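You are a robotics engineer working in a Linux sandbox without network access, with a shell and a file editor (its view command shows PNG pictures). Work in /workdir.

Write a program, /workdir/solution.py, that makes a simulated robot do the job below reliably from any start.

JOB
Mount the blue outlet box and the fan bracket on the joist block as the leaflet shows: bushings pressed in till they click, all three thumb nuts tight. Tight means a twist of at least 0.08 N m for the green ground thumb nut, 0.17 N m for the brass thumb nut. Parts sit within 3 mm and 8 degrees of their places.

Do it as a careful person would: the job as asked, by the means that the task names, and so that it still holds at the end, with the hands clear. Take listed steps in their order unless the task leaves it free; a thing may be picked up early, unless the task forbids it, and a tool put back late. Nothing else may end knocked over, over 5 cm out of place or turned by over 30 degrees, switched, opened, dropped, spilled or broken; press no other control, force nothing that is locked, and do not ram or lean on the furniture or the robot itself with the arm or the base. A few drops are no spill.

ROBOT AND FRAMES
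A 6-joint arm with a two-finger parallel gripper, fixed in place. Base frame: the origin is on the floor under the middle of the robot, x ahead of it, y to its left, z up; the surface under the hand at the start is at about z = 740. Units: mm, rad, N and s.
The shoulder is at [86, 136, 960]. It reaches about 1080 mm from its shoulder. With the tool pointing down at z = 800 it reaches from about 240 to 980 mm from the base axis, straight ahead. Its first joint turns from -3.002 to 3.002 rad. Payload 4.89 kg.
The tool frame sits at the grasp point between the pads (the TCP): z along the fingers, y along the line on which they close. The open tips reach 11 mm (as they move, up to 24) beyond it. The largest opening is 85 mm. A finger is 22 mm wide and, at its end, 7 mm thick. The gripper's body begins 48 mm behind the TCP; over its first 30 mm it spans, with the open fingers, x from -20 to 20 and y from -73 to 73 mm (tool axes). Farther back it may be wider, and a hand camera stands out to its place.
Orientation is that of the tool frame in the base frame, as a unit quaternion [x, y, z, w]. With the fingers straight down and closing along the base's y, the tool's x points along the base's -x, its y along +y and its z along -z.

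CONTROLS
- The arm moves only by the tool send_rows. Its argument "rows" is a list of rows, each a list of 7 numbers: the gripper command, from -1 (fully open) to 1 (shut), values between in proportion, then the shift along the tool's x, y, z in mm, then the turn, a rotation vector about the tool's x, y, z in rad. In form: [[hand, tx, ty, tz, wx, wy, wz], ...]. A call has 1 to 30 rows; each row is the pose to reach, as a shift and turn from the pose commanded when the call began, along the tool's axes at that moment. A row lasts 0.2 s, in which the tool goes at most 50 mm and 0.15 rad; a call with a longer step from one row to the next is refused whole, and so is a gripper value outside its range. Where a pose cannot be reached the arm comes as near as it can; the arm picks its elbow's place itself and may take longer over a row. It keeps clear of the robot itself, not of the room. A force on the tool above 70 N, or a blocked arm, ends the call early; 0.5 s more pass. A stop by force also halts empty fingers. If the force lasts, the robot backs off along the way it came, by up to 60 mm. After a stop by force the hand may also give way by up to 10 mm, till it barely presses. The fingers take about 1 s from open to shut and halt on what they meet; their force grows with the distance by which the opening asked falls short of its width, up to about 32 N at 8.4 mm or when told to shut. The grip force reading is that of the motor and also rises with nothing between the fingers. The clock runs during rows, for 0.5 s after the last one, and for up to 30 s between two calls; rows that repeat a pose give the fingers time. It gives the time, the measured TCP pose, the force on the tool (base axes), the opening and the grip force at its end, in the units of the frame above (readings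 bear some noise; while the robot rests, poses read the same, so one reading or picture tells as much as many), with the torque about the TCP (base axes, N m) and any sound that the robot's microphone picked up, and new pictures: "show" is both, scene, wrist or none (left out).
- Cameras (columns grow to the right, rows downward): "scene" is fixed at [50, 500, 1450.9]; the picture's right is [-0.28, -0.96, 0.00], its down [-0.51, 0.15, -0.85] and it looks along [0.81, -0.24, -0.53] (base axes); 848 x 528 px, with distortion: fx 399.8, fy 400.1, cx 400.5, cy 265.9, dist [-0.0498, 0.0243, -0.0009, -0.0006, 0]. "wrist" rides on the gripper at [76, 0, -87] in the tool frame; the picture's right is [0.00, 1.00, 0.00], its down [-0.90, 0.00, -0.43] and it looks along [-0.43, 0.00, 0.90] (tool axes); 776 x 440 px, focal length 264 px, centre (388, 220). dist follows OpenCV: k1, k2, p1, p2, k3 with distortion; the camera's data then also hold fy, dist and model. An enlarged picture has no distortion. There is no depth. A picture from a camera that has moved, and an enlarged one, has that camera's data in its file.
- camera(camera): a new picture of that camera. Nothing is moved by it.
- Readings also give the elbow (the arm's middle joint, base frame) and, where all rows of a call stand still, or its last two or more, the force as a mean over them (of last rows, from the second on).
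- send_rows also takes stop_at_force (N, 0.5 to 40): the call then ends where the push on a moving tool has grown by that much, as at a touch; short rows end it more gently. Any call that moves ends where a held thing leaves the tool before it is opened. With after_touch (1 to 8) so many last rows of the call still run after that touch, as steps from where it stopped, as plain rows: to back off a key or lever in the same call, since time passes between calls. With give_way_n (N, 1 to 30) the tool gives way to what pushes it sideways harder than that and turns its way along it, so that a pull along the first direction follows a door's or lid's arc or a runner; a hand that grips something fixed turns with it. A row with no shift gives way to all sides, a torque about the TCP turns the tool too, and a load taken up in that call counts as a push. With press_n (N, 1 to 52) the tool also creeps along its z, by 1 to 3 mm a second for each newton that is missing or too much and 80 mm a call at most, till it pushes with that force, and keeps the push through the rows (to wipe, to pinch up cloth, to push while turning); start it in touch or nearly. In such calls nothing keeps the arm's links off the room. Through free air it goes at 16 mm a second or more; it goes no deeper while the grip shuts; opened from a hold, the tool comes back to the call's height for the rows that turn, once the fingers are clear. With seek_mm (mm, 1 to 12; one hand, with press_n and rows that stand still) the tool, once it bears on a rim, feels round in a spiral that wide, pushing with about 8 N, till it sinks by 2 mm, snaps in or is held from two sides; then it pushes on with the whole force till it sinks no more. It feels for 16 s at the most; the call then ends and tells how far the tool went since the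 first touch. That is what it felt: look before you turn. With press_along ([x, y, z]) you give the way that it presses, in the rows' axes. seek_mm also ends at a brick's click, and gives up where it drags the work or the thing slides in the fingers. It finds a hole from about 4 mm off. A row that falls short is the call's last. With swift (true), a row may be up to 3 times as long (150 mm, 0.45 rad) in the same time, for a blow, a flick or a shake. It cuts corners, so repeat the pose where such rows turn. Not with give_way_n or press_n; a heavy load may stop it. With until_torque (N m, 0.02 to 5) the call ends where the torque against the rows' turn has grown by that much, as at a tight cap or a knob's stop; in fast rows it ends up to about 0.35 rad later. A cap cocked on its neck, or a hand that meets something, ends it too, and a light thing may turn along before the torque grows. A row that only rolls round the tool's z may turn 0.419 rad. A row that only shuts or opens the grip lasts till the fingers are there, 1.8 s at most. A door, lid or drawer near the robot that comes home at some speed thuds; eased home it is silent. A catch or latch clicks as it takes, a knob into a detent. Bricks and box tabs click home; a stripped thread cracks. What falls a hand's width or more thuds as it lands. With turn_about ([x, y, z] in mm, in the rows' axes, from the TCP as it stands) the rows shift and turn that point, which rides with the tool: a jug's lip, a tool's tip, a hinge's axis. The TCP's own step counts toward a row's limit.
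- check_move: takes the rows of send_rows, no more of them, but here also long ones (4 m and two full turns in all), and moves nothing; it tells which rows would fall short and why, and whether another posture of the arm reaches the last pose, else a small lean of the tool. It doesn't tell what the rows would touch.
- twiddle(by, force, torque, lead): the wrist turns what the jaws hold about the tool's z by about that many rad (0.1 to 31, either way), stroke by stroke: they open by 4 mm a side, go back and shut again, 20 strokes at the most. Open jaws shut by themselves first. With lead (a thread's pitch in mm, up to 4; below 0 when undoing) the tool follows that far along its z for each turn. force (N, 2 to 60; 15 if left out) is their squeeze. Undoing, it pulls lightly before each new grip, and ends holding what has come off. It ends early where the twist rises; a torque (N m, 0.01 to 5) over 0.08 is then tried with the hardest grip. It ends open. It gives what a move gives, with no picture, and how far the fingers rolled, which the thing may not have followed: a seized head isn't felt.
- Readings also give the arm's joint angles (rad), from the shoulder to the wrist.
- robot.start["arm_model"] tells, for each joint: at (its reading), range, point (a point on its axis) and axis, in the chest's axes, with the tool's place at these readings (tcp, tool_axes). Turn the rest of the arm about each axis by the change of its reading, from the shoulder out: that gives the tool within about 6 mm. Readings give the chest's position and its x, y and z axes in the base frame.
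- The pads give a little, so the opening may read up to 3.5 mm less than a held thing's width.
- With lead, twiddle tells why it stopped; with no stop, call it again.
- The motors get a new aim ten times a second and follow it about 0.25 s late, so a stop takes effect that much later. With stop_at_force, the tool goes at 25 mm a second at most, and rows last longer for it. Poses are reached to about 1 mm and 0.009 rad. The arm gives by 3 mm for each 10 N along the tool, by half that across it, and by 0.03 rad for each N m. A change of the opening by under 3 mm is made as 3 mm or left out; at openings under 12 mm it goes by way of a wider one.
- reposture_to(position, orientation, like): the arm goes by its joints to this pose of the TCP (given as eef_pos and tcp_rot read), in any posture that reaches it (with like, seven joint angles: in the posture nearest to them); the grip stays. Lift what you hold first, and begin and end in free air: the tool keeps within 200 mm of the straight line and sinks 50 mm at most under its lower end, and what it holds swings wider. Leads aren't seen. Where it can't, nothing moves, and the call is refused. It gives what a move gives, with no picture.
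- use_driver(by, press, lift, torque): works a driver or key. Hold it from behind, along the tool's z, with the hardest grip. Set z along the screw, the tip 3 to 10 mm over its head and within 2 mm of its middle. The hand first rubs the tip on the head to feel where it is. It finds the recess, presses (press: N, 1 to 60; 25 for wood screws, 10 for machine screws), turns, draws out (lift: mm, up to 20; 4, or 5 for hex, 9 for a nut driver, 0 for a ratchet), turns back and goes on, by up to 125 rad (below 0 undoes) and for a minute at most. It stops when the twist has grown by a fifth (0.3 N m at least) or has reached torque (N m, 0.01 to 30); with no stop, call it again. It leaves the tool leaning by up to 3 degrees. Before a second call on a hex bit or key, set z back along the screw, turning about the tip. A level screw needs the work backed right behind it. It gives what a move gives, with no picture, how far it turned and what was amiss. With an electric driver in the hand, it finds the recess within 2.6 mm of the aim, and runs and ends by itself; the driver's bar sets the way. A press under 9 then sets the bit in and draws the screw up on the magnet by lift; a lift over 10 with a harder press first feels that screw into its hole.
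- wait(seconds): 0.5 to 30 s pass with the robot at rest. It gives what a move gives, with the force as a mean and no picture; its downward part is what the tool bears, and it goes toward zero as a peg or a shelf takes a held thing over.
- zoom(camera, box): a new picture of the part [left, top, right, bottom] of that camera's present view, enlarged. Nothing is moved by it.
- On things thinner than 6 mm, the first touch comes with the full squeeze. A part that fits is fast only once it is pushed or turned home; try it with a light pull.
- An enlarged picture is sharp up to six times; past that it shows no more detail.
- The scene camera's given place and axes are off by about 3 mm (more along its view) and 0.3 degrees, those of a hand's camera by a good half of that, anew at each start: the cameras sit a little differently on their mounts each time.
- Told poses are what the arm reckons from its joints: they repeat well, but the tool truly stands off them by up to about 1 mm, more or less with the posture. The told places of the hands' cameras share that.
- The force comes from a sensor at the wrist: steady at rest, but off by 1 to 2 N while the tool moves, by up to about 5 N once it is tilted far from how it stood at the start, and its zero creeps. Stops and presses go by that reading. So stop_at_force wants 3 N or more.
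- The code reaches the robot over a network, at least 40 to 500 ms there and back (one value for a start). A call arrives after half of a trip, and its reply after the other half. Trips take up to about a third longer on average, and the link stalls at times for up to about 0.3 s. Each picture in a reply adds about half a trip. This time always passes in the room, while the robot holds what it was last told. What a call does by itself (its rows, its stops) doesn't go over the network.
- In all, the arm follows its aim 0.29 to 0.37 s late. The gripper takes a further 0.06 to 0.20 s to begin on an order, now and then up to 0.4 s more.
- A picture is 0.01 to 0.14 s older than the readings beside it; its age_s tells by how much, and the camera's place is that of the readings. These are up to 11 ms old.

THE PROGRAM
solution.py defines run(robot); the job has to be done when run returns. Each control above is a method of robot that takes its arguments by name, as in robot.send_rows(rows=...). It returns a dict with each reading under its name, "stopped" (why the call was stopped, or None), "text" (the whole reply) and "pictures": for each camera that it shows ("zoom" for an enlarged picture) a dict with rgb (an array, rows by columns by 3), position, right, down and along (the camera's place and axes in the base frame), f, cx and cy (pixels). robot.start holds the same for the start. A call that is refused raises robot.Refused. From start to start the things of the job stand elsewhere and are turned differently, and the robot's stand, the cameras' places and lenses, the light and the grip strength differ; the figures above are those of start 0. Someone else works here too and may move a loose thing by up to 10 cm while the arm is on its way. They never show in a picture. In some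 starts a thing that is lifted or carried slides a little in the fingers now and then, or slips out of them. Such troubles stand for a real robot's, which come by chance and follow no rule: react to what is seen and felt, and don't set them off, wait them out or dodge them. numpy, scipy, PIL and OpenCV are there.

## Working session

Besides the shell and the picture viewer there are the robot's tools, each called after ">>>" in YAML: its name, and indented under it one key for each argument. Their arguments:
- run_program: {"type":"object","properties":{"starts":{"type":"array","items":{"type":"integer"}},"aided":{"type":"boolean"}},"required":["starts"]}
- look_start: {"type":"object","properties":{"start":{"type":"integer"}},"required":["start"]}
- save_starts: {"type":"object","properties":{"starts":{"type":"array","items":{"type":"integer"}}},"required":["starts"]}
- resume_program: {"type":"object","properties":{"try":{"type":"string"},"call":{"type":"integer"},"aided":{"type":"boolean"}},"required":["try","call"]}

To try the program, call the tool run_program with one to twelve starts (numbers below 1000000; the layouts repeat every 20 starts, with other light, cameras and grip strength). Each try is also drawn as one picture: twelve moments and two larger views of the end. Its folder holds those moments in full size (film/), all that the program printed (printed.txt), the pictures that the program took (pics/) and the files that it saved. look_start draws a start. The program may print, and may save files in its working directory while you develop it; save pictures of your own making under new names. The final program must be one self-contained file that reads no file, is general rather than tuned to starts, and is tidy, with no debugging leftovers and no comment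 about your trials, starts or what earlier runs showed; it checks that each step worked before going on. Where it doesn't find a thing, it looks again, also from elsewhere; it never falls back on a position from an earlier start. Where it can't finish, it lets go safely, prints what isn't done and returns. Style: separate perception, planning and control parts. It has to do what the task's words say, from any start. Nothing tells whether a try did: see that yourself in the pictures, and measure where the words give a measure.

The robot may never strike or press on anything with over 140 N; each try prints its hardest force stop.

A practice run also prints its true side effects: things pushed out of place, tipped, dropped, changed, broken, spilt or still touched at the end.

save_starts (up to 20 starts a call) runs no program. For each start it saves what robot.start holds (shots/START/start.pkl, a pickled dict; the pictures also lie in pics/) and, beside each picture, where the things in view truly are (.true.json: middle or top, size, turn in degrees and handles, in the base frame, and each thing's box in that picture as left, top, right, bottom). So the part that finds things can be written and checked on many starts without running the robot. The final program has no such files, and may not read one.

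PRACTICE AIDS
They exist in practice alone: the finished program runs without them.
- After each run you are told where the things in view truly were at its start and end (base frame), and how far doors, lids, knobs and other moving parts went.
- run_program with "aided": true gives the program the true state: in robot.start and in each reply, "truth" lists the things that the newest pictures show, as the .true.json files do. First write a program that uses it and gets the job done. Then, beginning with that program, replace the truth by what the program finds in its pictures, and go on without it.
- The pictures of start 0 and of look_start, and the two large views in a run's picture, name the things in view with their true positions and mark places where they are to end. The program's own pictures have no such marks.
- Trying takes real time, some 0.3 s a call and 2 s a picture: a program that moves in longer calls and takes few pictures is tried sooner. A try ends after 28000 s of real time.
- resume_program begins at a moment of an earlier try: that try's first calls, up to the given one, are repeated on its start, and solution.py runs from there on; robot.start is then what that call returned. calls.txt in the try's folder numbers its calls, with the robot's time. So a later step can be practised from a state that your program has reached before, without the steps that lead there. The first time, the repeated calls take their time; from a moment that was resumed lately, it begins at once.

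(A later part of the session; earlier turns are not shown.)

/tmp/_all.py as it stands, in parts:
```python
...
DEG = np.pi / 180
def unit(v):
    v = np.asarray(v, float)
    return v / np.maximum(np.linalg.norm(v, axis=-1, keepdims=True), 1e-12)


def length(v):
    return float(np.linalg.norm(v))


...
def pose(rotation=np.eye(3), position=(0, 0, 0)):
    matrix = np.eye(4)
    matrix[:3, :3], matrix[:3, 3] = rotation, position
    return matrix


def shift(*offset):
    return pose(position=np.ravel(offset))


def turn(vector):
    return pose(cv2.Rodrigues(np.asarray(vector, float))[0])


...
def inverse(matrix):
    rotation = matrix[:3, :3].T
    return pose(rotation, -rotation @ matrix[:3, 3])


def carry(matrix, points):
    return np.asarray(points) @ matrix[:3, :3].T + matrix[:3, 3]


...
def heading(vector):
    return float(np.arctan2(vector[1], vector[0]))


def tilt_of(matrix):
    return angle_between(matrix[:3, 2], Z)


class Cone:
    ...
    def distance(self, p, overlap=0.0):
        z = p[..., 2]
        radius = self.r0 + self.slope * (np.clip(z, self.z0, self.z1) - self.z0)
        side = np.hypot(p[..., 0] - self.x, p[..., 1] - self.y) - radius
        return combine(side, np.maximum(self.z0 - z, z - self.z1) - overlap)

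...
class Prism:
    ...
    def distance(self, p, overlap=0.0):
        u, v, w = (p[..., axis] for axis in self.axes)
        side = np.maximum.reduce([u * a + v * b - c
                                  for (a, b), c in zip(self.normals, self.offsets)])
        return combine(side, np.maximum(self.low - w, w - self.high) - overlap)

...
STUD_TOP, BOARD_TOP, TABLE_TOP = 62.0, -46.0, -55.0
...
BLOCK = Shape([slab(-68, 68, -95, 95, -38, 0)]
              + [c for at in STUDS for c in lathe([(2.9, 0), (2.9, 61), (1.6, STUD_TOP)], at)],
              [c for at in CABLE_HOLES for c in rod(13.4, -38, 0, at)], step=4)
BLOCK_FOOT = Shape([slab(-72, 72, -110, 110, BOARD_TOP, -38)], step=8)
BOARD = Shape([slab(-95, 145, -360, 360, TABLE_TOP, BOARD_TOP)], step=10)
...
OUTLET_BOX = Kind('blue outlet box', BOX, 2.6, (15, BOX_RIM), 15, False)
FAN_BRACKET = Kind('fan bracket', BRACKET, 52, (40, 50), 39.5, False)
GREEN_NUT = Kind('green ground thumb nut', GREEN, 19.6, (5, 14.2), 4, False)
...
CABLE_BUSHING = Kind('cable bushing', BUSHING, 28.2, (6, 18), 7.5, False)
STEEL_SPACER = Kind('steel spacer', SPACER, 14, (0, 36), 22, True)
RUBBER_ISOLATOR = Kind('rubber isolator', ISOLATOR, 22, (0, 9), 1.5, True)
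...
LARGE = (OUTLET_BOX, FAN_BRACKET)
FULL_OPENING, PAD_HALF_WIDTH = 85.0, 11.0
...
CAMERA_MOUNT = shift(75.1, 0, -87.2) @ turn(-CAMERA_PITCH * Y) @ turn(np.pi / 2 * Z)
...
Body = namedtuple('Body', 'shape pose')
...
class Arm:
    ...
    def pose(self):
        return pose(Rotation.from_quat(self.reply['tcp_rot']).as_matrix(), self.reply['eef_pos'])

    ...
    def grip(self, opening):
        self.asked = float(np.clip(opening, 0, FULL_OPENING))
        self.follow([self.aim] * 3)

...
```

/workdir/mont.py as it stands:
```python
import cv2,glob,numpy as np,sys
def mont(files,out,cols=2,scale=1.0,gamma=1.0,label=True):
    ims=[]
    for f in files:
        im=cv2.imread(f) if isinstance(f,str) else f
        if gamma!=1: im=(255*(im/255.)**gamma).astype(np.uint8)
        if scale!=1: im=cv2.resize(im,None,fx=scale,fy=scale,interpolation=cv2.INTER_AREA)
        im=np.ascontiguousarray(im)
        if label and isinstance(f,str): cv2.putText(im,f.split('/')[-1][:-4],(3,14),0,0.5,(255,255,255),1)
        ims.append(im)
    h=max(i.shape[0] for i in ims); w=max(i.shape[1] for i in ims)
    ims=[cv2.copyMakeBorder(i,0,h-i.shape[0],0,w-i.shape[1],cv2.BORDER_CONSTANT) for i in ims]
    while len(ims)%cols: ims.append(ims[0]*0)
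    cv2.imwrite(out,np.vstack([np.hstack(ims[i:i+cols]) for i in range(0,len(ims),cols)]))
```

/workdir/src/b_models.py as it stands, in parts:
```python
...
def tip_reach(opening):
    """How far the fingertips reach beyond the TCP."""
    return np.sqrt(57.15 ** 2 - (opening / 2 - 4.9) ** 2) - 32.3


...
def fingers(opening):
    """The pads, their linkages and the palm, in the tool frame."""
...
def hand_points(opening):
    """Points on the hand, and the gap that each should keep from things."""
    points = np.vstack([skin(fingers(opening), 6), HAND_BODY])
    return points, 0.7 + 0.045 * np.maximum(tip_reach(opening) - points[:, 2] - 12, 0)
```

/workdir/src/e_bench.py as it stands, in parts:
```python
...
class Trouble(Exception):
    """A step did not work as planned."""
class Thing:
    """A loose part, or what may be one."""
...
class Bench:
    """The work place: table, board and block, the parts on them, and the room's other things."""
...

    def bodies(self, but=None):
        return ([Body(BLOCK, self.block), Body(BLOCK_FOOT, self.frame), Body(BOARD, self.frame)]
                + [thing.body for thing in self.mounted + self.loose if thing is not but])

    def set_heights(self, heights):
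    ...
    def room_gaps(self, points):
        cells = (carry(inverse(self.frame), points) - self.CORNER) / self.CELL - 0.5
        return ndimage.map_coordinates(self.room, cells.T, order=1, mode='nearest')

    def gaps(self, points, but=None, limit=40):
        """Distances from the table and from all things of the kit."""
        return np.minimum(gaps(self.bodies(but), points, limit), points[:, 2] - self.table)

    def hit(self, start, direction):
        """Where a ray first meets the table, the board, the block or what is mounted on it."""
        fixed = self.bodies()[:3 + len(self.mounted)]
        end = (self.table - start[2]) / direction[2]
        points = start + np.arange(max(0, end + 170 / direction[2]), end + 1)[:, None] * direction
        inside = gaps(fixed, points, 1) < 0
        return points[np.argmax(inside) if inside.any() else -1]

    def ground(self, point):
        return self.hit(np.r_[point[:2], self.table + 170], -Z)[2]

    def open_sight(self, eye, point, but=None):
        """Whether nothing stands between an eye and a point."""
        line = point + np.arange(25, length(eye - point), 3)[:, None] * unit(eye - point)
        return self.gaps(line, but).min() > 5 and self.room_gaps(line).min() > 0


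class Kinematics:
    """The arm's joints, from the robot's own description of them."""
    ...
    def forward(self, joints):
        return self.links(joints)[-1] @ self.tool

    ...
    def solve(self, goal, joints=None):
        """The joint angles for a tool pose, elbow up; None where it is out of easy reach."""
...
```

```bash
cd /workdir; python3 - <<'E'
s=open('src/e_bench.py').read()
s=s.replace('''    def bodies(self, but=None):
        return ([Body(BLOCK, self.block), Body(BLOCK_FOOT, self.frame), Body(BOARD, self.frame)]
                + [thing.body for thing in self.mounted + self.loose if thing is not but])
''','''    def standing(self, but=None):
        """The block and the parts, mounted or loose."""
        return ([Body(BLOCK, self.block), Body(BLOCK_FOOT, self.frame)]
                + [thing.body for thing in self.mounted + self.loose if thing is not but])
''')
s=s.replace('''    def gaps(self, points, but=None, limit=40):
        """Distances from the table and from all things of the kit."""
        return np.minimum(gaps(self.bodies(but), points, limit), points[:, 2] - self.table)
''','''    def ground_gaps(self, points):
        return np.minimum(BOARD.distance(carry(inverse(self.frame), points)),
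                          points[:, 2] - self.table)

    def gaps(self, points, but=None, limit=40):
        """Distances from the table and from all things of the kit."""
        return np.minimum(gaps(self.standing(but), points, limit), self.ground_gaps(points))
''')
s=s.replace("fixed = self.bodies()[:3 + len(self.mounted)]","fixed = [Body(BOARD, self.frame)] + self.standing()[:2 + len(self.mounted)]")
s=s.replace("points = start + np.arange(max(0, end + 170 / direction[2]), end + 1)[:, None] * direction","steps = np.arange(end, max(0, end + 170 / direction[2]), -0.5)[::-1]\n        points = start + steps[:, None] * direction")
open('src/e_bench.py','w').write(s)
E
cat > src/f_plan.py <<'E'


# tool: the hand's pose; opening: the jaws' on the way there; lean: the angle about the tool's y
# between the fingers and the part's axis (0: straight, so it can be mounted as it is held).
Grasp = namedtuple('Grasp', 'tool opening lean')
# grip: the part's pose in the tool frame.
Load = namedtuple('Load', 'thing grip')

CAMERA_UP_LIMIT, CAMERA_DOWN_LIMIT = 60 * DEG, 36 * DEG
STANDOFF = 40.0


def hand_down(facing):
    """The hand pointing down, its camera looking towards a heading."""
    return turn(facing * Z) @ turn(np.pi * Y)


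def right_way_up(kind, place):
    if kind.flips and place[2, 2] < 0:
        return place @ shift(kind.shape.middle) @ turn(np.pi * X) @ shift(-kind.shape.middle)
    return place


def cheapest(options, extra_cost):
    """The option of least cost, from (cost, option) pairs and a dear function that adds to it."""
    best, least = None, np.inf
    for cost, option in sorted(options, key=lambda pair: pair[0]):
        if cost >= least:
            break
        cost += extra_cost(option)
        if cost < least:
            best, least = option, cost
    return best


class Planner:
    """Chooses ways, viewpoints, grasps and places that keep the arm clear of everything."""

    def __init__(self, kinematics, bench):
        self.kinematics, self.bench = kinematics, bench

    def arm_gap(self, joints):
        spine = self.kinematics.spine(joints)
        return min(self.bench.gaps(spine, limit=90).min(), self.bench.room_gaps(spine).min()) - 52

    def crowding(self, tools, opening, but=None, wanted=8.0):
        """The cost of coming nearer to things than wanted; infinite for a touch or out of reach."""
        points, margins = hand_points(round(opening))
        nearest = wanted
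        for tool in tools:
            world = carry(tool, points)
            if (self.bench.ground_gaps(world) - margins).min() < 0:
                return np.inf
            kit = (gaps(self.bench.standing(but), world, 30) - margins).min()
            joints = self.kinematics.solve(tool) if kit >= 0 else None
            if joints is None or self.kinematics.spine(joints)[:, 2].min() < self.bench.table + 70:
                return np.inf
            room = (self.bench.room_gaps(world) - margins).min()
            nearest = min(nearest, kit, room, self.arm_gap(joints))
        return wanted - nearest + 3 * max(0, -nearest)

    def way_gap(self, way, opening, load):
        """The least gap along a way, given as joint angles."""
        points, least = hand_points(round(opening))[0][::3], np.inf
        if load:
            points = np.vstack([points, carry(load.grip, load.thing.kind.shape.points[::2])])
        for joints in way:
            world = carry(self.kinematics.forward(joints), points)
            least = min(least, self.bench.gaps(world, load and load.thing).min(),
                        self.bench.room_gaps(world).min(), self.arm_gap(joints) + 10)
        return least

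    def rise(self, start, height):
        """Joint angles from a pose up to a height, drawing in where the arm is stretched."""
        way, place = [self.kinematics.solve(start)], start
        while way[0] is not None and place[2, 3] < height - 0.1:
            up = min(20, height - place[2, 3]) * Z
            inward = unit(place[:3, 3] * (-1, -1, 0))
            steps = (shift(up + pull * inward) @ place for pull in (0, 8, 20, -15))
            solved = ((step, self.kinematics.solve(step, way[-1])) for step in steps)
            place, joints = next(((p, j) for p, j in solved if j is not None), (None, None))
            if joints is None:
                break
            way.append(joints)
        return way

    def way(self, start, goal, opening, load=None):
        """Poses from start to goal: up, across as low as is safe, and down."""
        best, widest = None, -np.inf
        for height in max(start[2, 3], goal[2, 3]) + np.array([0, 35, 70, 110, 160, 220, 280]):
            up, down = self.rise(start, height), self.rise(goal, height)[::-1]
            if up[0] is None or down[-1] is None:
                break
            turning = np.abs(down[0] - up[-1]) * (50, 50, 40, 20, 20, 7)
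            across = np.linspace(up[-1], down[0], 3 + int(turning.max()))
            ends = min(self.way_gap([end], opening, load) for end in (up[0], down[-1]))
            gap = self.way_gap(across, opening, load)
            gap += min(0, self.way_gap(up + down, opening, load) - min(ends, 15) + 2)
            if length(start[:3, 3] - goal[:3, 3]) < 25 and gap > ends - 3:
                gap = np.inf
            if gap > widest + 3:
                best, widest = up + list(across[1:-1]) + down, gap
            if gap > 20:
                break
        if best is None:
            raise Trouble('no way leads there')
        return [self.kinematics.forward(joints) for joints in best[1:-1]] + [goal]

    def viewpoint(self, point, distance, opening, facing=None, slant=25 * DEG, pitch=0.0, but=None):
        """A hand pose from which the camera sees a point, as nearly as possible as asked.

        slant is the angle of the line of sight from the plumb line, pitch that of the fingers.
        """
        facing = heading(point) if facing is None else facing
        options = []
        for aside, steeper, lean, farther in product(range(-150, 181, 30), (0, -15, 12, 25),
                                                     (0, 15, -15, 30), (1, 1.25, 1.55, 2)):
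            sight, fingers_out = slant + steeper * DEG, pitch + lean * DEG
            if -8 * DEG < sight - fingers_out < 39 * DEG:
                hand = hand_down(facing + aside * DEG)
                eye = point - distance * farther * (hand @ turn(-sight * Y))[:3, 2]
                tool = hand @ turn(-fingers_out * Y)
                tool[:3, 3] = eye - tool[:3, :3] @ CAMERA_MOUNT[:3, 3]
                cost = abs(aside) / 15 + abs(steeper) / 5 + abs(lean) / 5 + 12 * (farther - 1)
                options.append((cost, tool))

        def extra_cost(tool):
            hidden = not self.bench.open_sight(carry(tool, CAMERA_MOUNT[:3, 3]), point, but)
            return self.crowding([tool], opening, wanted=22) + 25 * hidden

        tool = cheapest(options, extra_cost)
        if tool is None:
            raise Trouble('no viewpoint within reach')
        return tool

    def grasp(self, thing, shunned=()):
        """The best grasp of a part, unlike those that have failed."""
        kind = thing.kind
        options = large_grasps(thing) if kind in LARGE else round_grasps(thing)
        outward = unit(thing.middle * (1, 1, 0))
        options = [(cost + 2 * (1 + grasp.tool[:3, 0] @ outward) + 2 * tilt_of(-grasp.tool)
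                    + sum(15 for old in shunned if length((old - grasp.tool)[:3, :3]) < 0.6), grasp)
                   for cost, grasp in options]

        def extra_cost(grasp):
            closed = self.crowding([grasp.tool], kind.width, thing, wanted=0)
            if closed == np.inf:
                return closed
            way = [grasp.tool @ shift(0, 0, -back) for back in (0, STANDOFF / 2, STANDOFF)]
            return closed + self.crowding(way, grasp.opening, thing)

        grasp = cheapest(options, extra_cost)
        if grasp is None:
            raise Trouble(f'the hand cannot get at the {kind.name}')
        return grasp

    def set_down(self, load, near):
        """A hand pose that stands the held part on a free spot, as upright as the hand allows."""
        bench, kind = self.bench, load.thing.kind
        lean = np.arctan2(load.grip[0, 2], -load.grip[2, 2])
        pitch = np.clip(lean, -CAMERA_DOWN_LIMIT, CAMERA_UP_LIMIT)
        spots = carry(bench.frame, [(x, y, TABLE_TOP + 12) for x in range(-230, 130, 20)
                                    for y in range(-420, 460, 20)])
        edge = np.abs(BOARD.distance(carry(inverse(bench.frame), spots - 7 * Z) * (1, 1, 0)
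                                     + (0, 0, TABLE_TOP + 4.5)))
        local = carry(inverse(bench.frame), spots)
        edge = np.abs(np.maximum(np.abs(local[:, 0] - 25) - 120, np.abs(local[:, 1]) - 360))
        space = np.minimum(gaps(bench.standing(load.thing), spots, 130), bench.room_gaps(spots))
        reach = np.hypot(spots[:, 0], spots[:, 1])
        costs = (np.linalg.norm(spots - near, axis=1) / 60 + np.maximum(110 - space, 0) / 6
                 + np.maximum(np.abs(reach - 590) - 130, 0) / 8)
        costs[(edge < kind.shape.radius + 18) | (space < kind.shape.radius + 25)] = np.inf
        options = []
        for index in np.argsort(costs)[:40]:
            for aside, less in product(range(-150, 181, 30), (0, 6, 15)):
                eased = pitch - np.sign(pitch) * min(abs(pitch), less * DEG)
                tool = hand_down(heading(spots[index]) + aside * DEG) @ turn(eased * Y)
                part = carry(tool @ load.grip, kind.shape.points)
                pads = carry(tool, fingers(round(kind.width)).points)
                tool[:2, 3] = spots[index, :2] - part.mean(0)[:2]
                tool[2, 3] = bench.ground(spots[index]) - min(part[:, 2].min(), pads[:, 2].min()) + 2
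                options.append((costs[index] + abs(aside) / 45 + less, tool))
        tool = cheapest(options, lambda tool: self.crowding(
            [tool, shift(25 * Z) @ tool, tool @ shift(0, 0, -STANDOFF)], kind.width + 10,
            load.thing, wanted=15))
        if tool is None:
            raise Trouble(f'no room to set the {kind.name} down')
        return tool

    def seat_turn(self, load, seats, opening, lift):
        """Of the like poses of a part on its seat, the one at which the hand has most room."""
        options = []
        for seat in seats:
            tool = shift(lift * Z) @ seat @ inverse(load.grip)
            options.append((1 + tool[:3, 0] @ unit(seat[:3, 3] * (1, 1, 0)), (seat, tool)))
        best = cheapest(options, lambda option: min(
            50, self.crowding([option[1]], opening, load.thing, wanted=5))
            + self.crowding([shift(70 * Z) @ option[1]], opening, load.thing, wanted=0))
        if best is None:
            raise Trouble(f'the hand cannot bring the {load.thing.kind.name} to its place')
        return best[0]


def straight_grasp(kind, place):
    """The hand along the part's axis, closing along the part's y."""
    return place @ shift(0, 0, kind.tips + tip_reach(kind.width)) @ turn(np.pi * Y)


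def large_grasps(thing):
    """(cost, grasp) pairs: the bracket by its ring, the box by one of its walls."""
    kind = thing.kind
    if kind is FAN_BRACKET:
        holds = [(turn(side * np.pi * Z), 12) for side in (0, 1)]
    else:
        holds = [(turn(wall * np.pi / 2 * Z) @ shift(0, 58, 0) @ turn(side * np.pi * Z), 18)
                 for wall in range(4) for side in (0, 1)]
    return [(abs(lean) / 2 + 5 * bool(lean),
             Grasp(thing.pose @ hold @ shift(0, 0, kind.tips + 5) @ turn(lean * DEG * Y)
                   @ straight_grasp(kind, shift(0, 0, -kind.tips - 5 + abs(lean) / 8)),
                   kind.width + spare, lean * DEG))
            for hold, spare in holds for lean in (0, -12, 12, -24, 24)]


def round_grasps(thing):
    """(cost, grasp) pairs for a turned part, however it lies."""
    kind, options = thing.kind, []
    middle = kind.shape.middle
    flipped = thing.pose @ shift(middle) @ turn(np.pi * X) @ shift(-middle)
    floor = carry(thing.pose, kind.shape.points)[:, 2].min()
    for place in (thing.pose, flipped)[:1 + kind.flips]:
        tilt = tilt_of(place)
        level = heading(place[2, :2])
        if np.sin(tilt) < 0.2:
            spins = np.arange(0, 360, 15)
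        else:
            spins = np.add.outer((0, 180), (0, -12, 12, -25, 25) if tilt < 1 else (0,)).ravel()
        for spin, lean in product(spins, np.arange(-180, 181, 6)):
            part = place @ turn((level + spin * DEG) * Z)
            turned = part @ turn(np.pi * Y) @ turn(-lean * DEG * Y)
            if not (turned[2, 2] < -np.cos(CAMERA_UP_LIMIT)
                    and turned[2, 0] > -np.sin(CAMERA_DOWN_LIMIT)):
                continue
            hold = straight_grasp(kind, part) if lean == 0 else leaning_grasp(kind, part, lean, floor)
            if hold is None:
                continue
            left = max(0, lean * DEG - CAMERA_UP_LIMIT, -lean * DEG - CAMERA_DOWN_LIMIT)
            cost = (12 + abs(lean) / 30 + 25 * left) * bool(lean) + 6 * abs(turned[2, 1])
            for spare, tight in ((12, 0), (6, 3)):
                options.append((cost + tight, Grasp(hold, kind.width + spare, lean * DEG)))
    return options


def leaning_grasp(kind, part, lean, floor):
    """The hand at an angle to the part's axis, with as much of the part as can be on the pads."""
    tool = part @ turn(np.pi * Y) @ turn(-lean * DEG * Y)
    tip = tip_reach(kind.width)
    spots = np.array([(x, 0, tip - depth) for x in np.arange(-8, 9, 1.0)
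                      for depth in np.arange(0, 16, 1.0)])
    positions = carry(part, np.mean(kind.band) * Z) - spots @ tool[:3, :3].T
    corners = positions[:, None] + np.array([(x, 0, tip) for x in (-11, 11)]) @ tool[:3, :3].T
    underside = ((corners - part[:3, 3]) @ part[:3, 2]).min(1)
    along = np.linspace(-0.5, 0.5, 15)[:, None] * np.ptp(kind.band) * (part[:3, 2] @ tool[:3, :3])
    line = spots[:, None] + along
    inset = np.minimum(PAD_HALF_WIDTH - np.abs(line[..., 0]), tip - line[..., 2])
    bearing = np.clip(inset, 0, 2.5).mean(1) / 2.5 * np.ptp(kind.band)
    merit = np.minimum(bearing, 12) + np.minimum(underside - 1, 0) * (abs(lean) <= 66)
    merit[(corners[..., 2].min(1) < floor + 1.5) | (bearing < min(3, np.ptp(kind.band) / 2))] = -99
    best = np.argmax(merit - 0.02 * np.abs(spots[:, 0]))
    return pose(tool[:3, :3], positions[best]) if merit[best] > -99 else None
E
python3 - <<'E'
s=open('/workdir/src/f_plan.py').read()
s=s.replace('''        edge = np.abs(BOARD.distance(carry(inverse(bench.frame), spots - 7 * Z) * (1, 1, 0)
                                     + (0, 0, TABLE_TOP + 4.5)))
''','')
open('/workdir/src/f_plan.py','w').write(s)
E
cat > t7.py <<'E'
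from dev import *
st=pickle.load(open('shots/2/start.pkl','rb')); K=Kinematics(st); B=Bench(shift(548,-190,795)); P=Planner(K,B)
def rest(shape,R,p,z):
    G=R.copy(); G[:3,3]=np.array(p)-R[:3,:3]@shape.middle; G[2,3]+=z-carry(G,shape.points)[:,2].min(); return G
for kind,R,p in ((GREEN_NUT,np.eye(4),(400,0,740)),(STEEL_SPACER,np.eye(4),(1013,-71,740)),(STEEL_SPACER,turn(np.pi/2*Y),(400,100,740)),(CABLE_BUSHING,turn(np.pi/2*Y),(400,100,740)),(CABLE_BUSHING,turn(np.pi/2*X),(550,100,749)),(GREEN_NUT,turn(-np.pi/2*Y),(550,100,749)),(GREEN_NUT,turn(np.pi*Y),(550,100,749)),(RUBBER_ISOLATOR,turn(-np.pi/2*Y),(550,100,749)),(OUTLET_BOX,np.eye(4),(618,22,749)),(FAN_BRACKET,np.eye(4),(618,-422,749))):
    t=time.time(); th=Thing(kind,rest(kind.shape,R,p,p[2])); B.loose=[th]
    g=P.grasp(th); grip=inverse(g.tool)@th.pose; t1=time.time()-t
    v=P.viewpoint(th.middle,170,85,but=th); w=P.way(v,g.tool@shift(0,0,-40),g.opening)
    print(kind.name,'lean',round(g.lean/DEG),'measured',round(np.arctan2(grip[0,2],-grip[2,2])/DEG),'z',g.tool[:3,2],'x',g.tool[:3,0],'mid',carry(grip,kind.shape.middle),g.opening,len(w),round(t1,1),round(time.time()-t,1))
    if g.lean:
        s=P.set_down(Load(th,grip),th.middle); print('    down',s[:3,3],s[:3,2],s[:3,0],'tilt',round(tilt_of(s@grip)/DEG),'low',carry(s@grip,kind.shape.points)[:,2].min().round(1),round(time.time()-t,1))
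E
python3 t7.py
```

```text
green ground thumb nut lean 0 measured 0 z [ 0.  0. -1.] x [-1.  0. -0.] mid [-0.01  0.   21.14] 31.6 3 0.3 0.4
steel spacer lean 12 measured -12 z [ 0.21  0.   -0.98] x [-0.98  0.   -0.21] mid [-0.02  0.   24.82] 26 9 1.2 1.6
    down [632.85  29.76 792.77] [ 0.21  0.01 -0.98] [-0.98 -0.05 -0.21] tilt 0 low 750.5 2.0
steel spacer lean 60 measured -60 z [-0.5  -0.   -0.87] x [-0.87  0.    0.5 ] mid [-0.01  0.   24.83] 26 20 0.1 0.2
    down [483.65  87.41 789.86] [ 0.58  0.1  -0.81] [-0.8  -0.14 -0.59] tilt 24 low 750.5 0.5
cable bushing lean 60 measured -60 z [-0.5  -0.   -0.87] x [-0.87  0.    0.5 ] mid [ 4.6 -0.  19.6] 40.2 20 0.1 0.1
    down [490.19  88.59 781.6 ] [ 0.58  0.1  -0.81] [-0.8  -0.14 -0.59] tilt 24 low 750.5 0.6
cable bushing lean 36 measured -36 z [-0.    0.81 -0.59] x [0.   0.59 0.81] mid [ 1.76  0.   20.53] 40.2 32 0.0 0.2
    down [547.56 107.94 777.15] [ 0.58  0.11 -0.81] [-0.79 -0.16 -0.59] tilt 0 low 750.5 0.6
green ground thumb nut lean -60 measured 60 z [ 0.5   0.   -0.87] x [-0.87  0.   -0.5 ] mid [-3.82  0.   23.68] 31.6 22 0.1 0.1
    down [576.26 113.6  773.15] [-0.85 -0.17 -0.5 ] [-0.49 -0.1   0.87] tilt 0 low 750.5 0.4
green ground thumb nut lean 126 measured -126 z [-0.78 -0.21 -0.59] x [-0.57 -0.15  0.81] mid [-6.29  0.   21.41] 31.6 41 0.2 0.3
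    down [539.9  106.43 776.89] [ 0.58  0.11 -0.81] [-0.79 -0.16 -0.59] tilt 90 low 753.5 0.6
rubber isolator lean 60 measured 120 z [-0.5  -0.   -0.87] x [-0.87  0.    0.5 ] mid [ 6.   -0.   23.52] 34 23 0.1 0.1
    down [580.93 114.52 772.29] [-0.85 -0.17 -0.5 ] [-0.49 -0.1   0.87] tilt 60 low 753.9 0.4
blue outlet box lean 0 measured 0 z [ 0.  0. -1.] x [-1.  0. -0.] mid [ -0.   -58.    20.99] 20.6 8 0.0 0.1
fan bracket lean 0 measured 0 z [ 0.  0. -1.] x [-1.  0. -0.] mid [-0.    0.   35.31] 64 7 0.0 0.1
```

```bash
cd /workdir; ls; wc -l src/*.py
```

```text
corr2.pkl
dev.py
geo.py
mont.py
pics
runs
shots
solution.py
src
start0
t1.py
t2.py
t3.py
t4.py
t5.py
t6.py
t7.py
tab.py
xlib.py
  224 src/a_geometry.py
  108 src/b_models.py
  213 src/c_vision.py
  151 src/e_bench.py
  267 src/f_plan.py
  105 src/g_arm.py
 1068 total
```

```bash
cd /workdir; cat src/a_geometry.py src/b_models.py
```

```text
"""Mounts the outlet box and the fan bracket on the joist block, in the leaflet's order.

Parts of this file: geometry and part models, perception, planning, control, the job.
Lengths are in mm and angles in rad; a pose is a 4 x 4 matrix.
"""
from collections import namedtuple
from functools import lru_cache
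from itertools import product

import cv2
import numpy as np
from scipy import ndimage
from scipy.spatial.transform import Rotation

# ======================================================================================
# Geometry
# ======================================================================================

X, Y, Z = np.eye(3)
DEG = np.pi / 180


def unit(v):
    v = np.asarray(v, float)
    return v / np.maximum(np.linalg.norm(v, axis=-1, keepdims=True), 1e-12)


def length(v):
    return float(np.linalg.norm(v))


def angle_between(a, b):
    return float(np.arccos(np.clip(unit(a) @ unit(b), -1, 1)))


def wrap(angle):
    return (angle + np.pi) % (2 * np.pi) - np.pi


def pose(rotation=np.eye(3), position=(0, 0, 0)):
    matrix = np.eye(4)
    matrix[:3, :3], matrix[:3, 3] = rotation, position
    return matrix


def shift(*offset):
    return pose(position=np.ravel(offset))


def turn(vector):
    return pose(cv2.Rodrigues(np.asarray(vector, float))[0])


def twist(vector):
    """The pose for a shift followed by a rotation vector."""
    return shift(vector[:3]) @ turn(vector[3:])


def untwist(matrix):
    return np.r_[matrix[:3, 3], Rotation.from_matrix(matrix[:3, :3]).as_rotvec()]


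def inverse(matrix):
    rotation = matrix[:3, :3].T
    return pose(rotation, -rotation @ matrix[:3, 3])


def carry(matrix, points):
    return np.asarray(points) @ matrix[:3, :3].T + matrix[:3, 3]


def swing(start, end):
    """The shortest rotation that takes one direction to another."""
    axis = np.cross(start, end)
    if length(axis) < 1e-9:
        axis = np.cross(start, X if abs(start[0]) < 0.9 else Y)
    return turn(unit(axis) * angle_between(start, end))


def blend(start, end, share):
    return start @ twist(untwist(inverse(start) @ end) * share)


def heading(vector):
    return float(np.arctan2(vector[1], vector[0]))


def tilt_of(matrix):
    return angle_between(matrix[:3, 2], Z)


class Cone:
    """An upright frustum."""

    def __init__(self, x, y, r0, z0, r1, z1):
        self.x, self.y, self.r0, self.z0, self.r1, self.z1 = x, y, r0, z0, r1, z1
        self.slope = (r1 - r0) / (z1 - z0)

    def distance(self, p, overlap=0.0):
        z = p[..., 2]
        radius = self.r0 + self.slope * (np.clip(z, self.z0, self.z1) - self.z0)
        side = np.hypot(p[..., 0] - self.x, p[..., 1] - self.y) - radius
        return combine(side, np.maximum(self.z0 - z, z - self.z1) - overlap)

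    def curves(self, step):
        for r, z in ((self.r0, self.z0), (self.r1, self.z1)):
            a = np.linspace(0, 2 * np.pi, max(12, int(2 * np.pi * r / step)), endpoint=False)
            yield (np.c_[self.x + r * np.cos(a), self.y + r * np.sin(a), z + 0 * a],
                   np.c_[-np.sin(a), np.cos(a), 0 * a])

    def outline(self, eye, step):
        """The two lines along which an eye sees the mantle end."""
        away = np.hypot(eye[0] - self.x, eye[1] - self.y)
        if self.slope or away < 1.5 * self.r0:
            return
        for sign in (-1, 1):
            a = heading(eye[:2] - (self.x, self.y)) + sign * np.arccos(self.r0 / away)
            x, y = self.x + self.r0 * np.cos(a), self.y + self.r0 * np.sin(a)
            yield segment((x, y, self.z0), (x, y, self.z1), step)


class Prism:
    """A convex polygon (counter-clockwise) drawn out along the last of the given axes."""

    def __init__(self, corners, low, high, axes=(0, 1, 2)):
        self.corners, self.low, self.high = np.array(corners, float), low, high
        self.axes = list(axes)
        sides = unit(np.roll(self.corners, -1, 0) - self.corners)
        self.normals = np.c_[sides[:, 1], -sides[:, 0]]
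        self.offsets = (self.normals * self.corners).sum(1)

    def distance(self, p, overlap=0.0):
        u, v, w = (p[..., axis] for axis in self.axes)
        side = np.maximum.reduce([u * a + v * b - c
                                  for (a, b), c in zip(self.normals, self.offsets)])
        return combine(side, np.maximum(self.low - w, w - self.high) - overlap)

    def curves(self, step):
        order = np.argsort(self.axes)
        for a, b in zip(self.corners, np.roll(self.corners, -1, 0)):
            for start, end in (((*a, self.low), (*b, self.low)), ((*a, self.high), (*b, self.high)),
                               ((*a, self.low), (*a, self.high))):
                yield segment(np.array(start)[order], np.array(end)[order], step)

    def outline(self, eye, step):
        return ()


def combine(side, end):
    both = np.hypot(np.maximum(side, 0), np.maximum(end, 0))
    return both + np.minimum(np.maximum(side, end), 0)


def segment(start, end, step):
    start, end = np.array(start, float), np.array(end, float)
    count = int(round(length(end - start) / step))
    shares = (np.arange(count)[:, None] + 0.5) / max(count, 1)
    return start + shares * (end - start), np.tile(unit(end - start), (count, 1))


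def slab(x0, x1, y0, y1, z0, z1):
    return Prism([(x0, y0), (x1, y0), (x1, y1), (x0, y1)], z0, z1)


def lathe(profile, at=(0, 0)):
    """The cones of a turned piece, from its (radius, height) profile."""
    return [Cone(*at, *a, *b) for a, b in zip(profile, profile[1:]) if b[1] > a[1]]


def rod(radius, z0, z1, at=(0, 0)):
    return lathe([(radius, z0), (radius, z1)], at)


class Shape:
    """Solids less cuts, plus things set into the cuts, with the edges that a camera can see."""

    def __init__(self, solids, cuts=(), inserts=(), step=2.0):
        self.solids, self.cuts, self.inserts, self.step = solids, list(cuts), list(inserts), step
        curves = [c for piece in solids + self.cuts + self.inserts for c in piece.curves(step)]
        points, tangents = (np.vstack(column) for column in zip(*curves))
        keep = np.zeros(len(points), bool)
        keep[np.unique(points.round(2) + 0.0, axis=0, return_index=True)[1]] = True
        keep &= self.on_surface(points)
        self.points, self.tangents = points[keep], tangents[keep]
        self.middle = (self.points.min(0) + self.points.max(0)) / 2
        self.radius = np.linalg.norm(self.points - self.middle, axis=1).max()

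    def distance(self, p):
        """About the signed distance of points from the surface."""
        d = np.minimum.reduce([piece.distance(p) for piece in self.solids])
        for piece in self.cuts:
            d = np.maximum(d, -piece.distance(p, 0.3))
        for piece in self.inserts:
            d = np.minimum(d, piece.distance(p))
        return d

    def on_surface(self, points):
        around = self.distance(points[:, None] + 0.3 * np.array(list(product((-1, 1), repeat=3))))
        return (around.min(1) < -0.05) & (around.max(1) > 0.05)

    def hides(self, points, eye):
        """Which points lie behind this shape for the eye (all in the shape's frame)."""
        rays = unit(eye - points)
        along = ((self.middle - points) * rays).sum(1)
        chord = self.radius ** 2 + along ** 2 - ((self.middle - points) ** 2).sum(1)
        near = (chord > 0) & (along + np.sqrt(np.abs(chord)) > 0.5)
        half = np.sqrt(chord[near])
        first = np.maximum(along[near] - half, 0.5)
        last = np.minimum(along[near] + half, np.linalg.norm(eye - points[near], axis=1))
        shares = np.linspace(0, 1, int(np.clip(2 * self.radius, 24, 90))) ** 1.6
        steps = first[:, None] + (last - first)[:, None] * shares
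        samples = points[near, None] + steps[..., None] * rays[near, None]
        hidden = np.zeros(len(points), bool)
        hidden[near] = (self.distance(samples.astype(np.float32)) < -0.08).any(1)
        return hidden

    def edges_from(self, eye):
        """The points and tangents of the edges that are in sight of the eye."""
        lines = [line for piece in self.solids + self.inserts
                 for line in piece.outline(eye, self.step)]
        points = np.vstack([self.points] + [line[0] for line in lines])
        tangents = np.vstack([self.tangents] + [line[1] for line in lines])
        seen = ~self.hides(points, eye) & (self.distance(points) < 0.1)
        return points[seen], tangents[seen]


# ======================================================================================
# Models of the kit and of the hand
# ======================================================================================

def mirrored(corners):
    """A polygon that is symmetric about both axes, from its corners in the first quadrant."""
    half = corners + [(-x, y) for x, y in corners[::-1]]
    return half + [(-x, -y) for x, y in half]


def both_sides(profile, half_width):
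    """A profile in the y-z plane and its mirror image, drawn out along x."""
    return [Prism(corners, -half_width, half_width, (1, 2, 0))
            for corners in (profile, [(-y, z) for y, z in profile[::-1]])]


# The bench frame lies in the middle of the block's top: x away from the robot, z up.
STUDS = [(42.0, -42.0), (-42.0, 42.0)]
CABLE_HOLES = [(28.0, 28.0), (-28.0, -28.0)]
STUD_TOP, BOARD_TOP, TABLE_TOP = 62.0, -46.0, -55.0
BOX_FLOOR, BOX_RIM, BOSS_TOP, GROUND_STUD_TOP = 2.5, 37.5, 6.5, 16.0

BLOCK = Shape([slab(-68, 68, -95, 95, -38, 0)]
              + [c for at in STUDS for c in lathe([(2.9, 0), (2.9, 61), (1.6, STUD_TOP)], at)],
              [c for at in CABLE_HOLES for c in rod(13.4, -38, 0, at)], step=4)
BLOCK_FOOT = Shape([slab(-72, 72, -110, 110, BOARD_TOP, -38)], step=8)
BOARD = Shape([slab(-95, 145, -360, 360, TABLE_TOP, BOARD_TOP)], step=10)

# The parts' frames lie in the middle of their undersides, z up as they are mounted.
BOX = Shape([slab(-59.3, 59.3, -59.3, 59.3, 0, BOX_RIM)],
            [slab(-56.7, 56.7, -56.7, 56.7, BOX_FLOOR, BOX_RIM)]
            + [c for at in STUDS for c in rod(4.2, 0, BOX_FLOOR, at)]
            + [c for at in CABLE_HOLES for c in rod(11.4, 0, BOX_FLOOR, at)],
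            lathe([(6.8, BOX_FLOOR), (6.8, BOSS_TOP), (2.3, BOSS_TOP), (2.3, GROUND_STUD_TOP)]),
            step=3.5)
BRACKET_HOLES = [(59.4, 0.0), (-59.4, 0.0)]
BRACKET = Shape([Prism(mirrored([(72.6, 10.5), (68.6, 13.7), (14, 35)]), 0, 3)] + rod(26, 40, 50)
                + both_sides([(29.4, 3), (32.2, 3), (26, 40), (23.2, 40)], 9.6),
                [c for at in BRACKET_HOLES for c in rod(3.8, 0, 3, at)] + rod(13.8, 0, 3)
                + lathe([(22.3, 40), (16.5, 50)]) + [slab(0, 30, -12, 12, 40, 50)], step=2.5)
GREEN = Shape(lathe([(7.1, 0), (7.1, 5), (9.8, 5), (9.8, 14.2), (9.1, 15)]), rod(2.9, 0, 15),
              step=1.3)
BRASS = Shape(lathe([(7.6, 0), (7.6, 5), (11.9, 5), (11.9, 14.2), (11.2, 15)]), rod(3.4, 0, 15),
              step=1.5)
BUSHING = Shape(lathe([(10.6, 0), (10.6, 6), (14.1, 6), (14.1, 18)]),
                lathe([(7, 0), (7, 17), (8, 18)]), step=2)
SPACER = Shape(rod(7, 0, 36), lathe([(4.35, 0), (3.5, 0.85), (3.5, 35.15), (4.35, 36)]), step=1.5)
ISOLATOR = Shape(rod(11, 0, 9), lathe([(4.7, 0), (3.7, 1), (3.7, 8), (4.7, 9)]), step=1.5)
WASHER = Shape(rod(11, 0, 2), rod(3.8, 0, 2), step=1.5)

# width: across the jaws; band: the heights between which the jaws bear on it;
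# tips: how far above its underside the fingertips end; flips: both ends are alike.
Kind = namedtuple('Kind', 'name shape width band tips flips')
OUTLET_BOX = Kind('blue outlet box', BOX, 2.6, (15, BOX_RIM), 15, False)
FAN_BRACKET = Kind('fan bracket', BRACKET, 52, (40, 50), 39.5, False)
GREEN_NUT = Kind('green ground thumb nut', GREEN, 19.6, (5, 14.2), 4, False)
BRASS_NUT = Kind('brass thumb nut', BRASS, 23.8, (5, 14.2), 5, False)
CABLE_BUSHING = Kind('cable bushing', BUSHING, 28.2, (6, 18), 7.5, False)
STEEL_SPACER = Kind('steel spacer', SPACER, 14, (0, 36), 22, True)
RUBBER_ISOLATOR = Kind('rubber isolator', ISOLATOR, 22, (0, 9), 1.5, True)
WIDE_WASHER = Kind('wide washer', WASHER, 22, (0, 2), -2.5, True)
LARGE = (OUTLET_BOX, FAN_BRACKET)

FULL_OPENING, PAD_HALF_WIDTH = 85.0, 11.0
CAMERA_PITCH = 25.5 * DEG
CAMERA_MOUNT = shift(75.1, 0, -87.2) @ turn(-CAMERA_PITCH * Y) @ turn(np.pi / 2 * Z)


def tip_reach(opening):
    """How far the fingertips reach beyond the TCP."""
    return np.sqrt(57.15 ** 2 - (opening / 2 - 4.9) ** 2) - 32.3


@lru_cache(None)
def fingers(opening):
    """The pads, their linkages and the palm, in the tool frame."""
    y, z = opening / 2, tip_reach(opening)
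    outer = max(63, y + 31)
    return Shape(
        both_sides([(y, z - 38), (y + 6.5, z - 38), (y + 6.5, z), (y, z)], PAD_HALF_WIDTH)
        + both_sides([(y + 5, z - 40), (y + 13, z - 40), (y + 13, z - 6), (y + 5, z - 6)], 7.5)
        + both_sides([(min(y, 7), -87), (40, -100), (outer, -72 - y / 2), (y + 33, z - 45),
                      (y + 15, z - 38), (y, z - 38)], 14)
        + [Prism([(-42, -100), (42, -100), (42, -80), (25, -50), (-25, -50), (-42, -80)],
                 -19.5, 19.5, (1, 2, 0))], step=4)


def skin(shape, step):
    """Points all over a shape's surface."""
    axes = [np.arange(a - step, b + step, step)
            for a, b in zip(shape.points.min(0), shape.points.max(0))]
    grid = np.stack(np.meshgrid(*axes), -1).reshape(-1, 3)
    depth = shape.distance(grid)
    return np.vstack([shape.points, grid[(depth <= 0) & (depth > -step)]])


HAND_BODY = skin(Shape(rod(38.5, -215, -100) + [slab(62, 100, -13, 13, -120, -84),
                                                slab(36, 70, -6, 6, -130, -105),
                                                slab(-55, -30, -15, 15, -125, -84)], step=10), 12)


@lru_cache(None)
def hand_points(opening):
    """Points on the hand, and the gap that each should keep from things."""
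    points = np.vstack([skin(fingers(opening), 6), HAND_BODY])
    return points, 0.7 + 0.045 * np.maximum(tip_reach(opening) - points[:, 2] - 12, 0)
```

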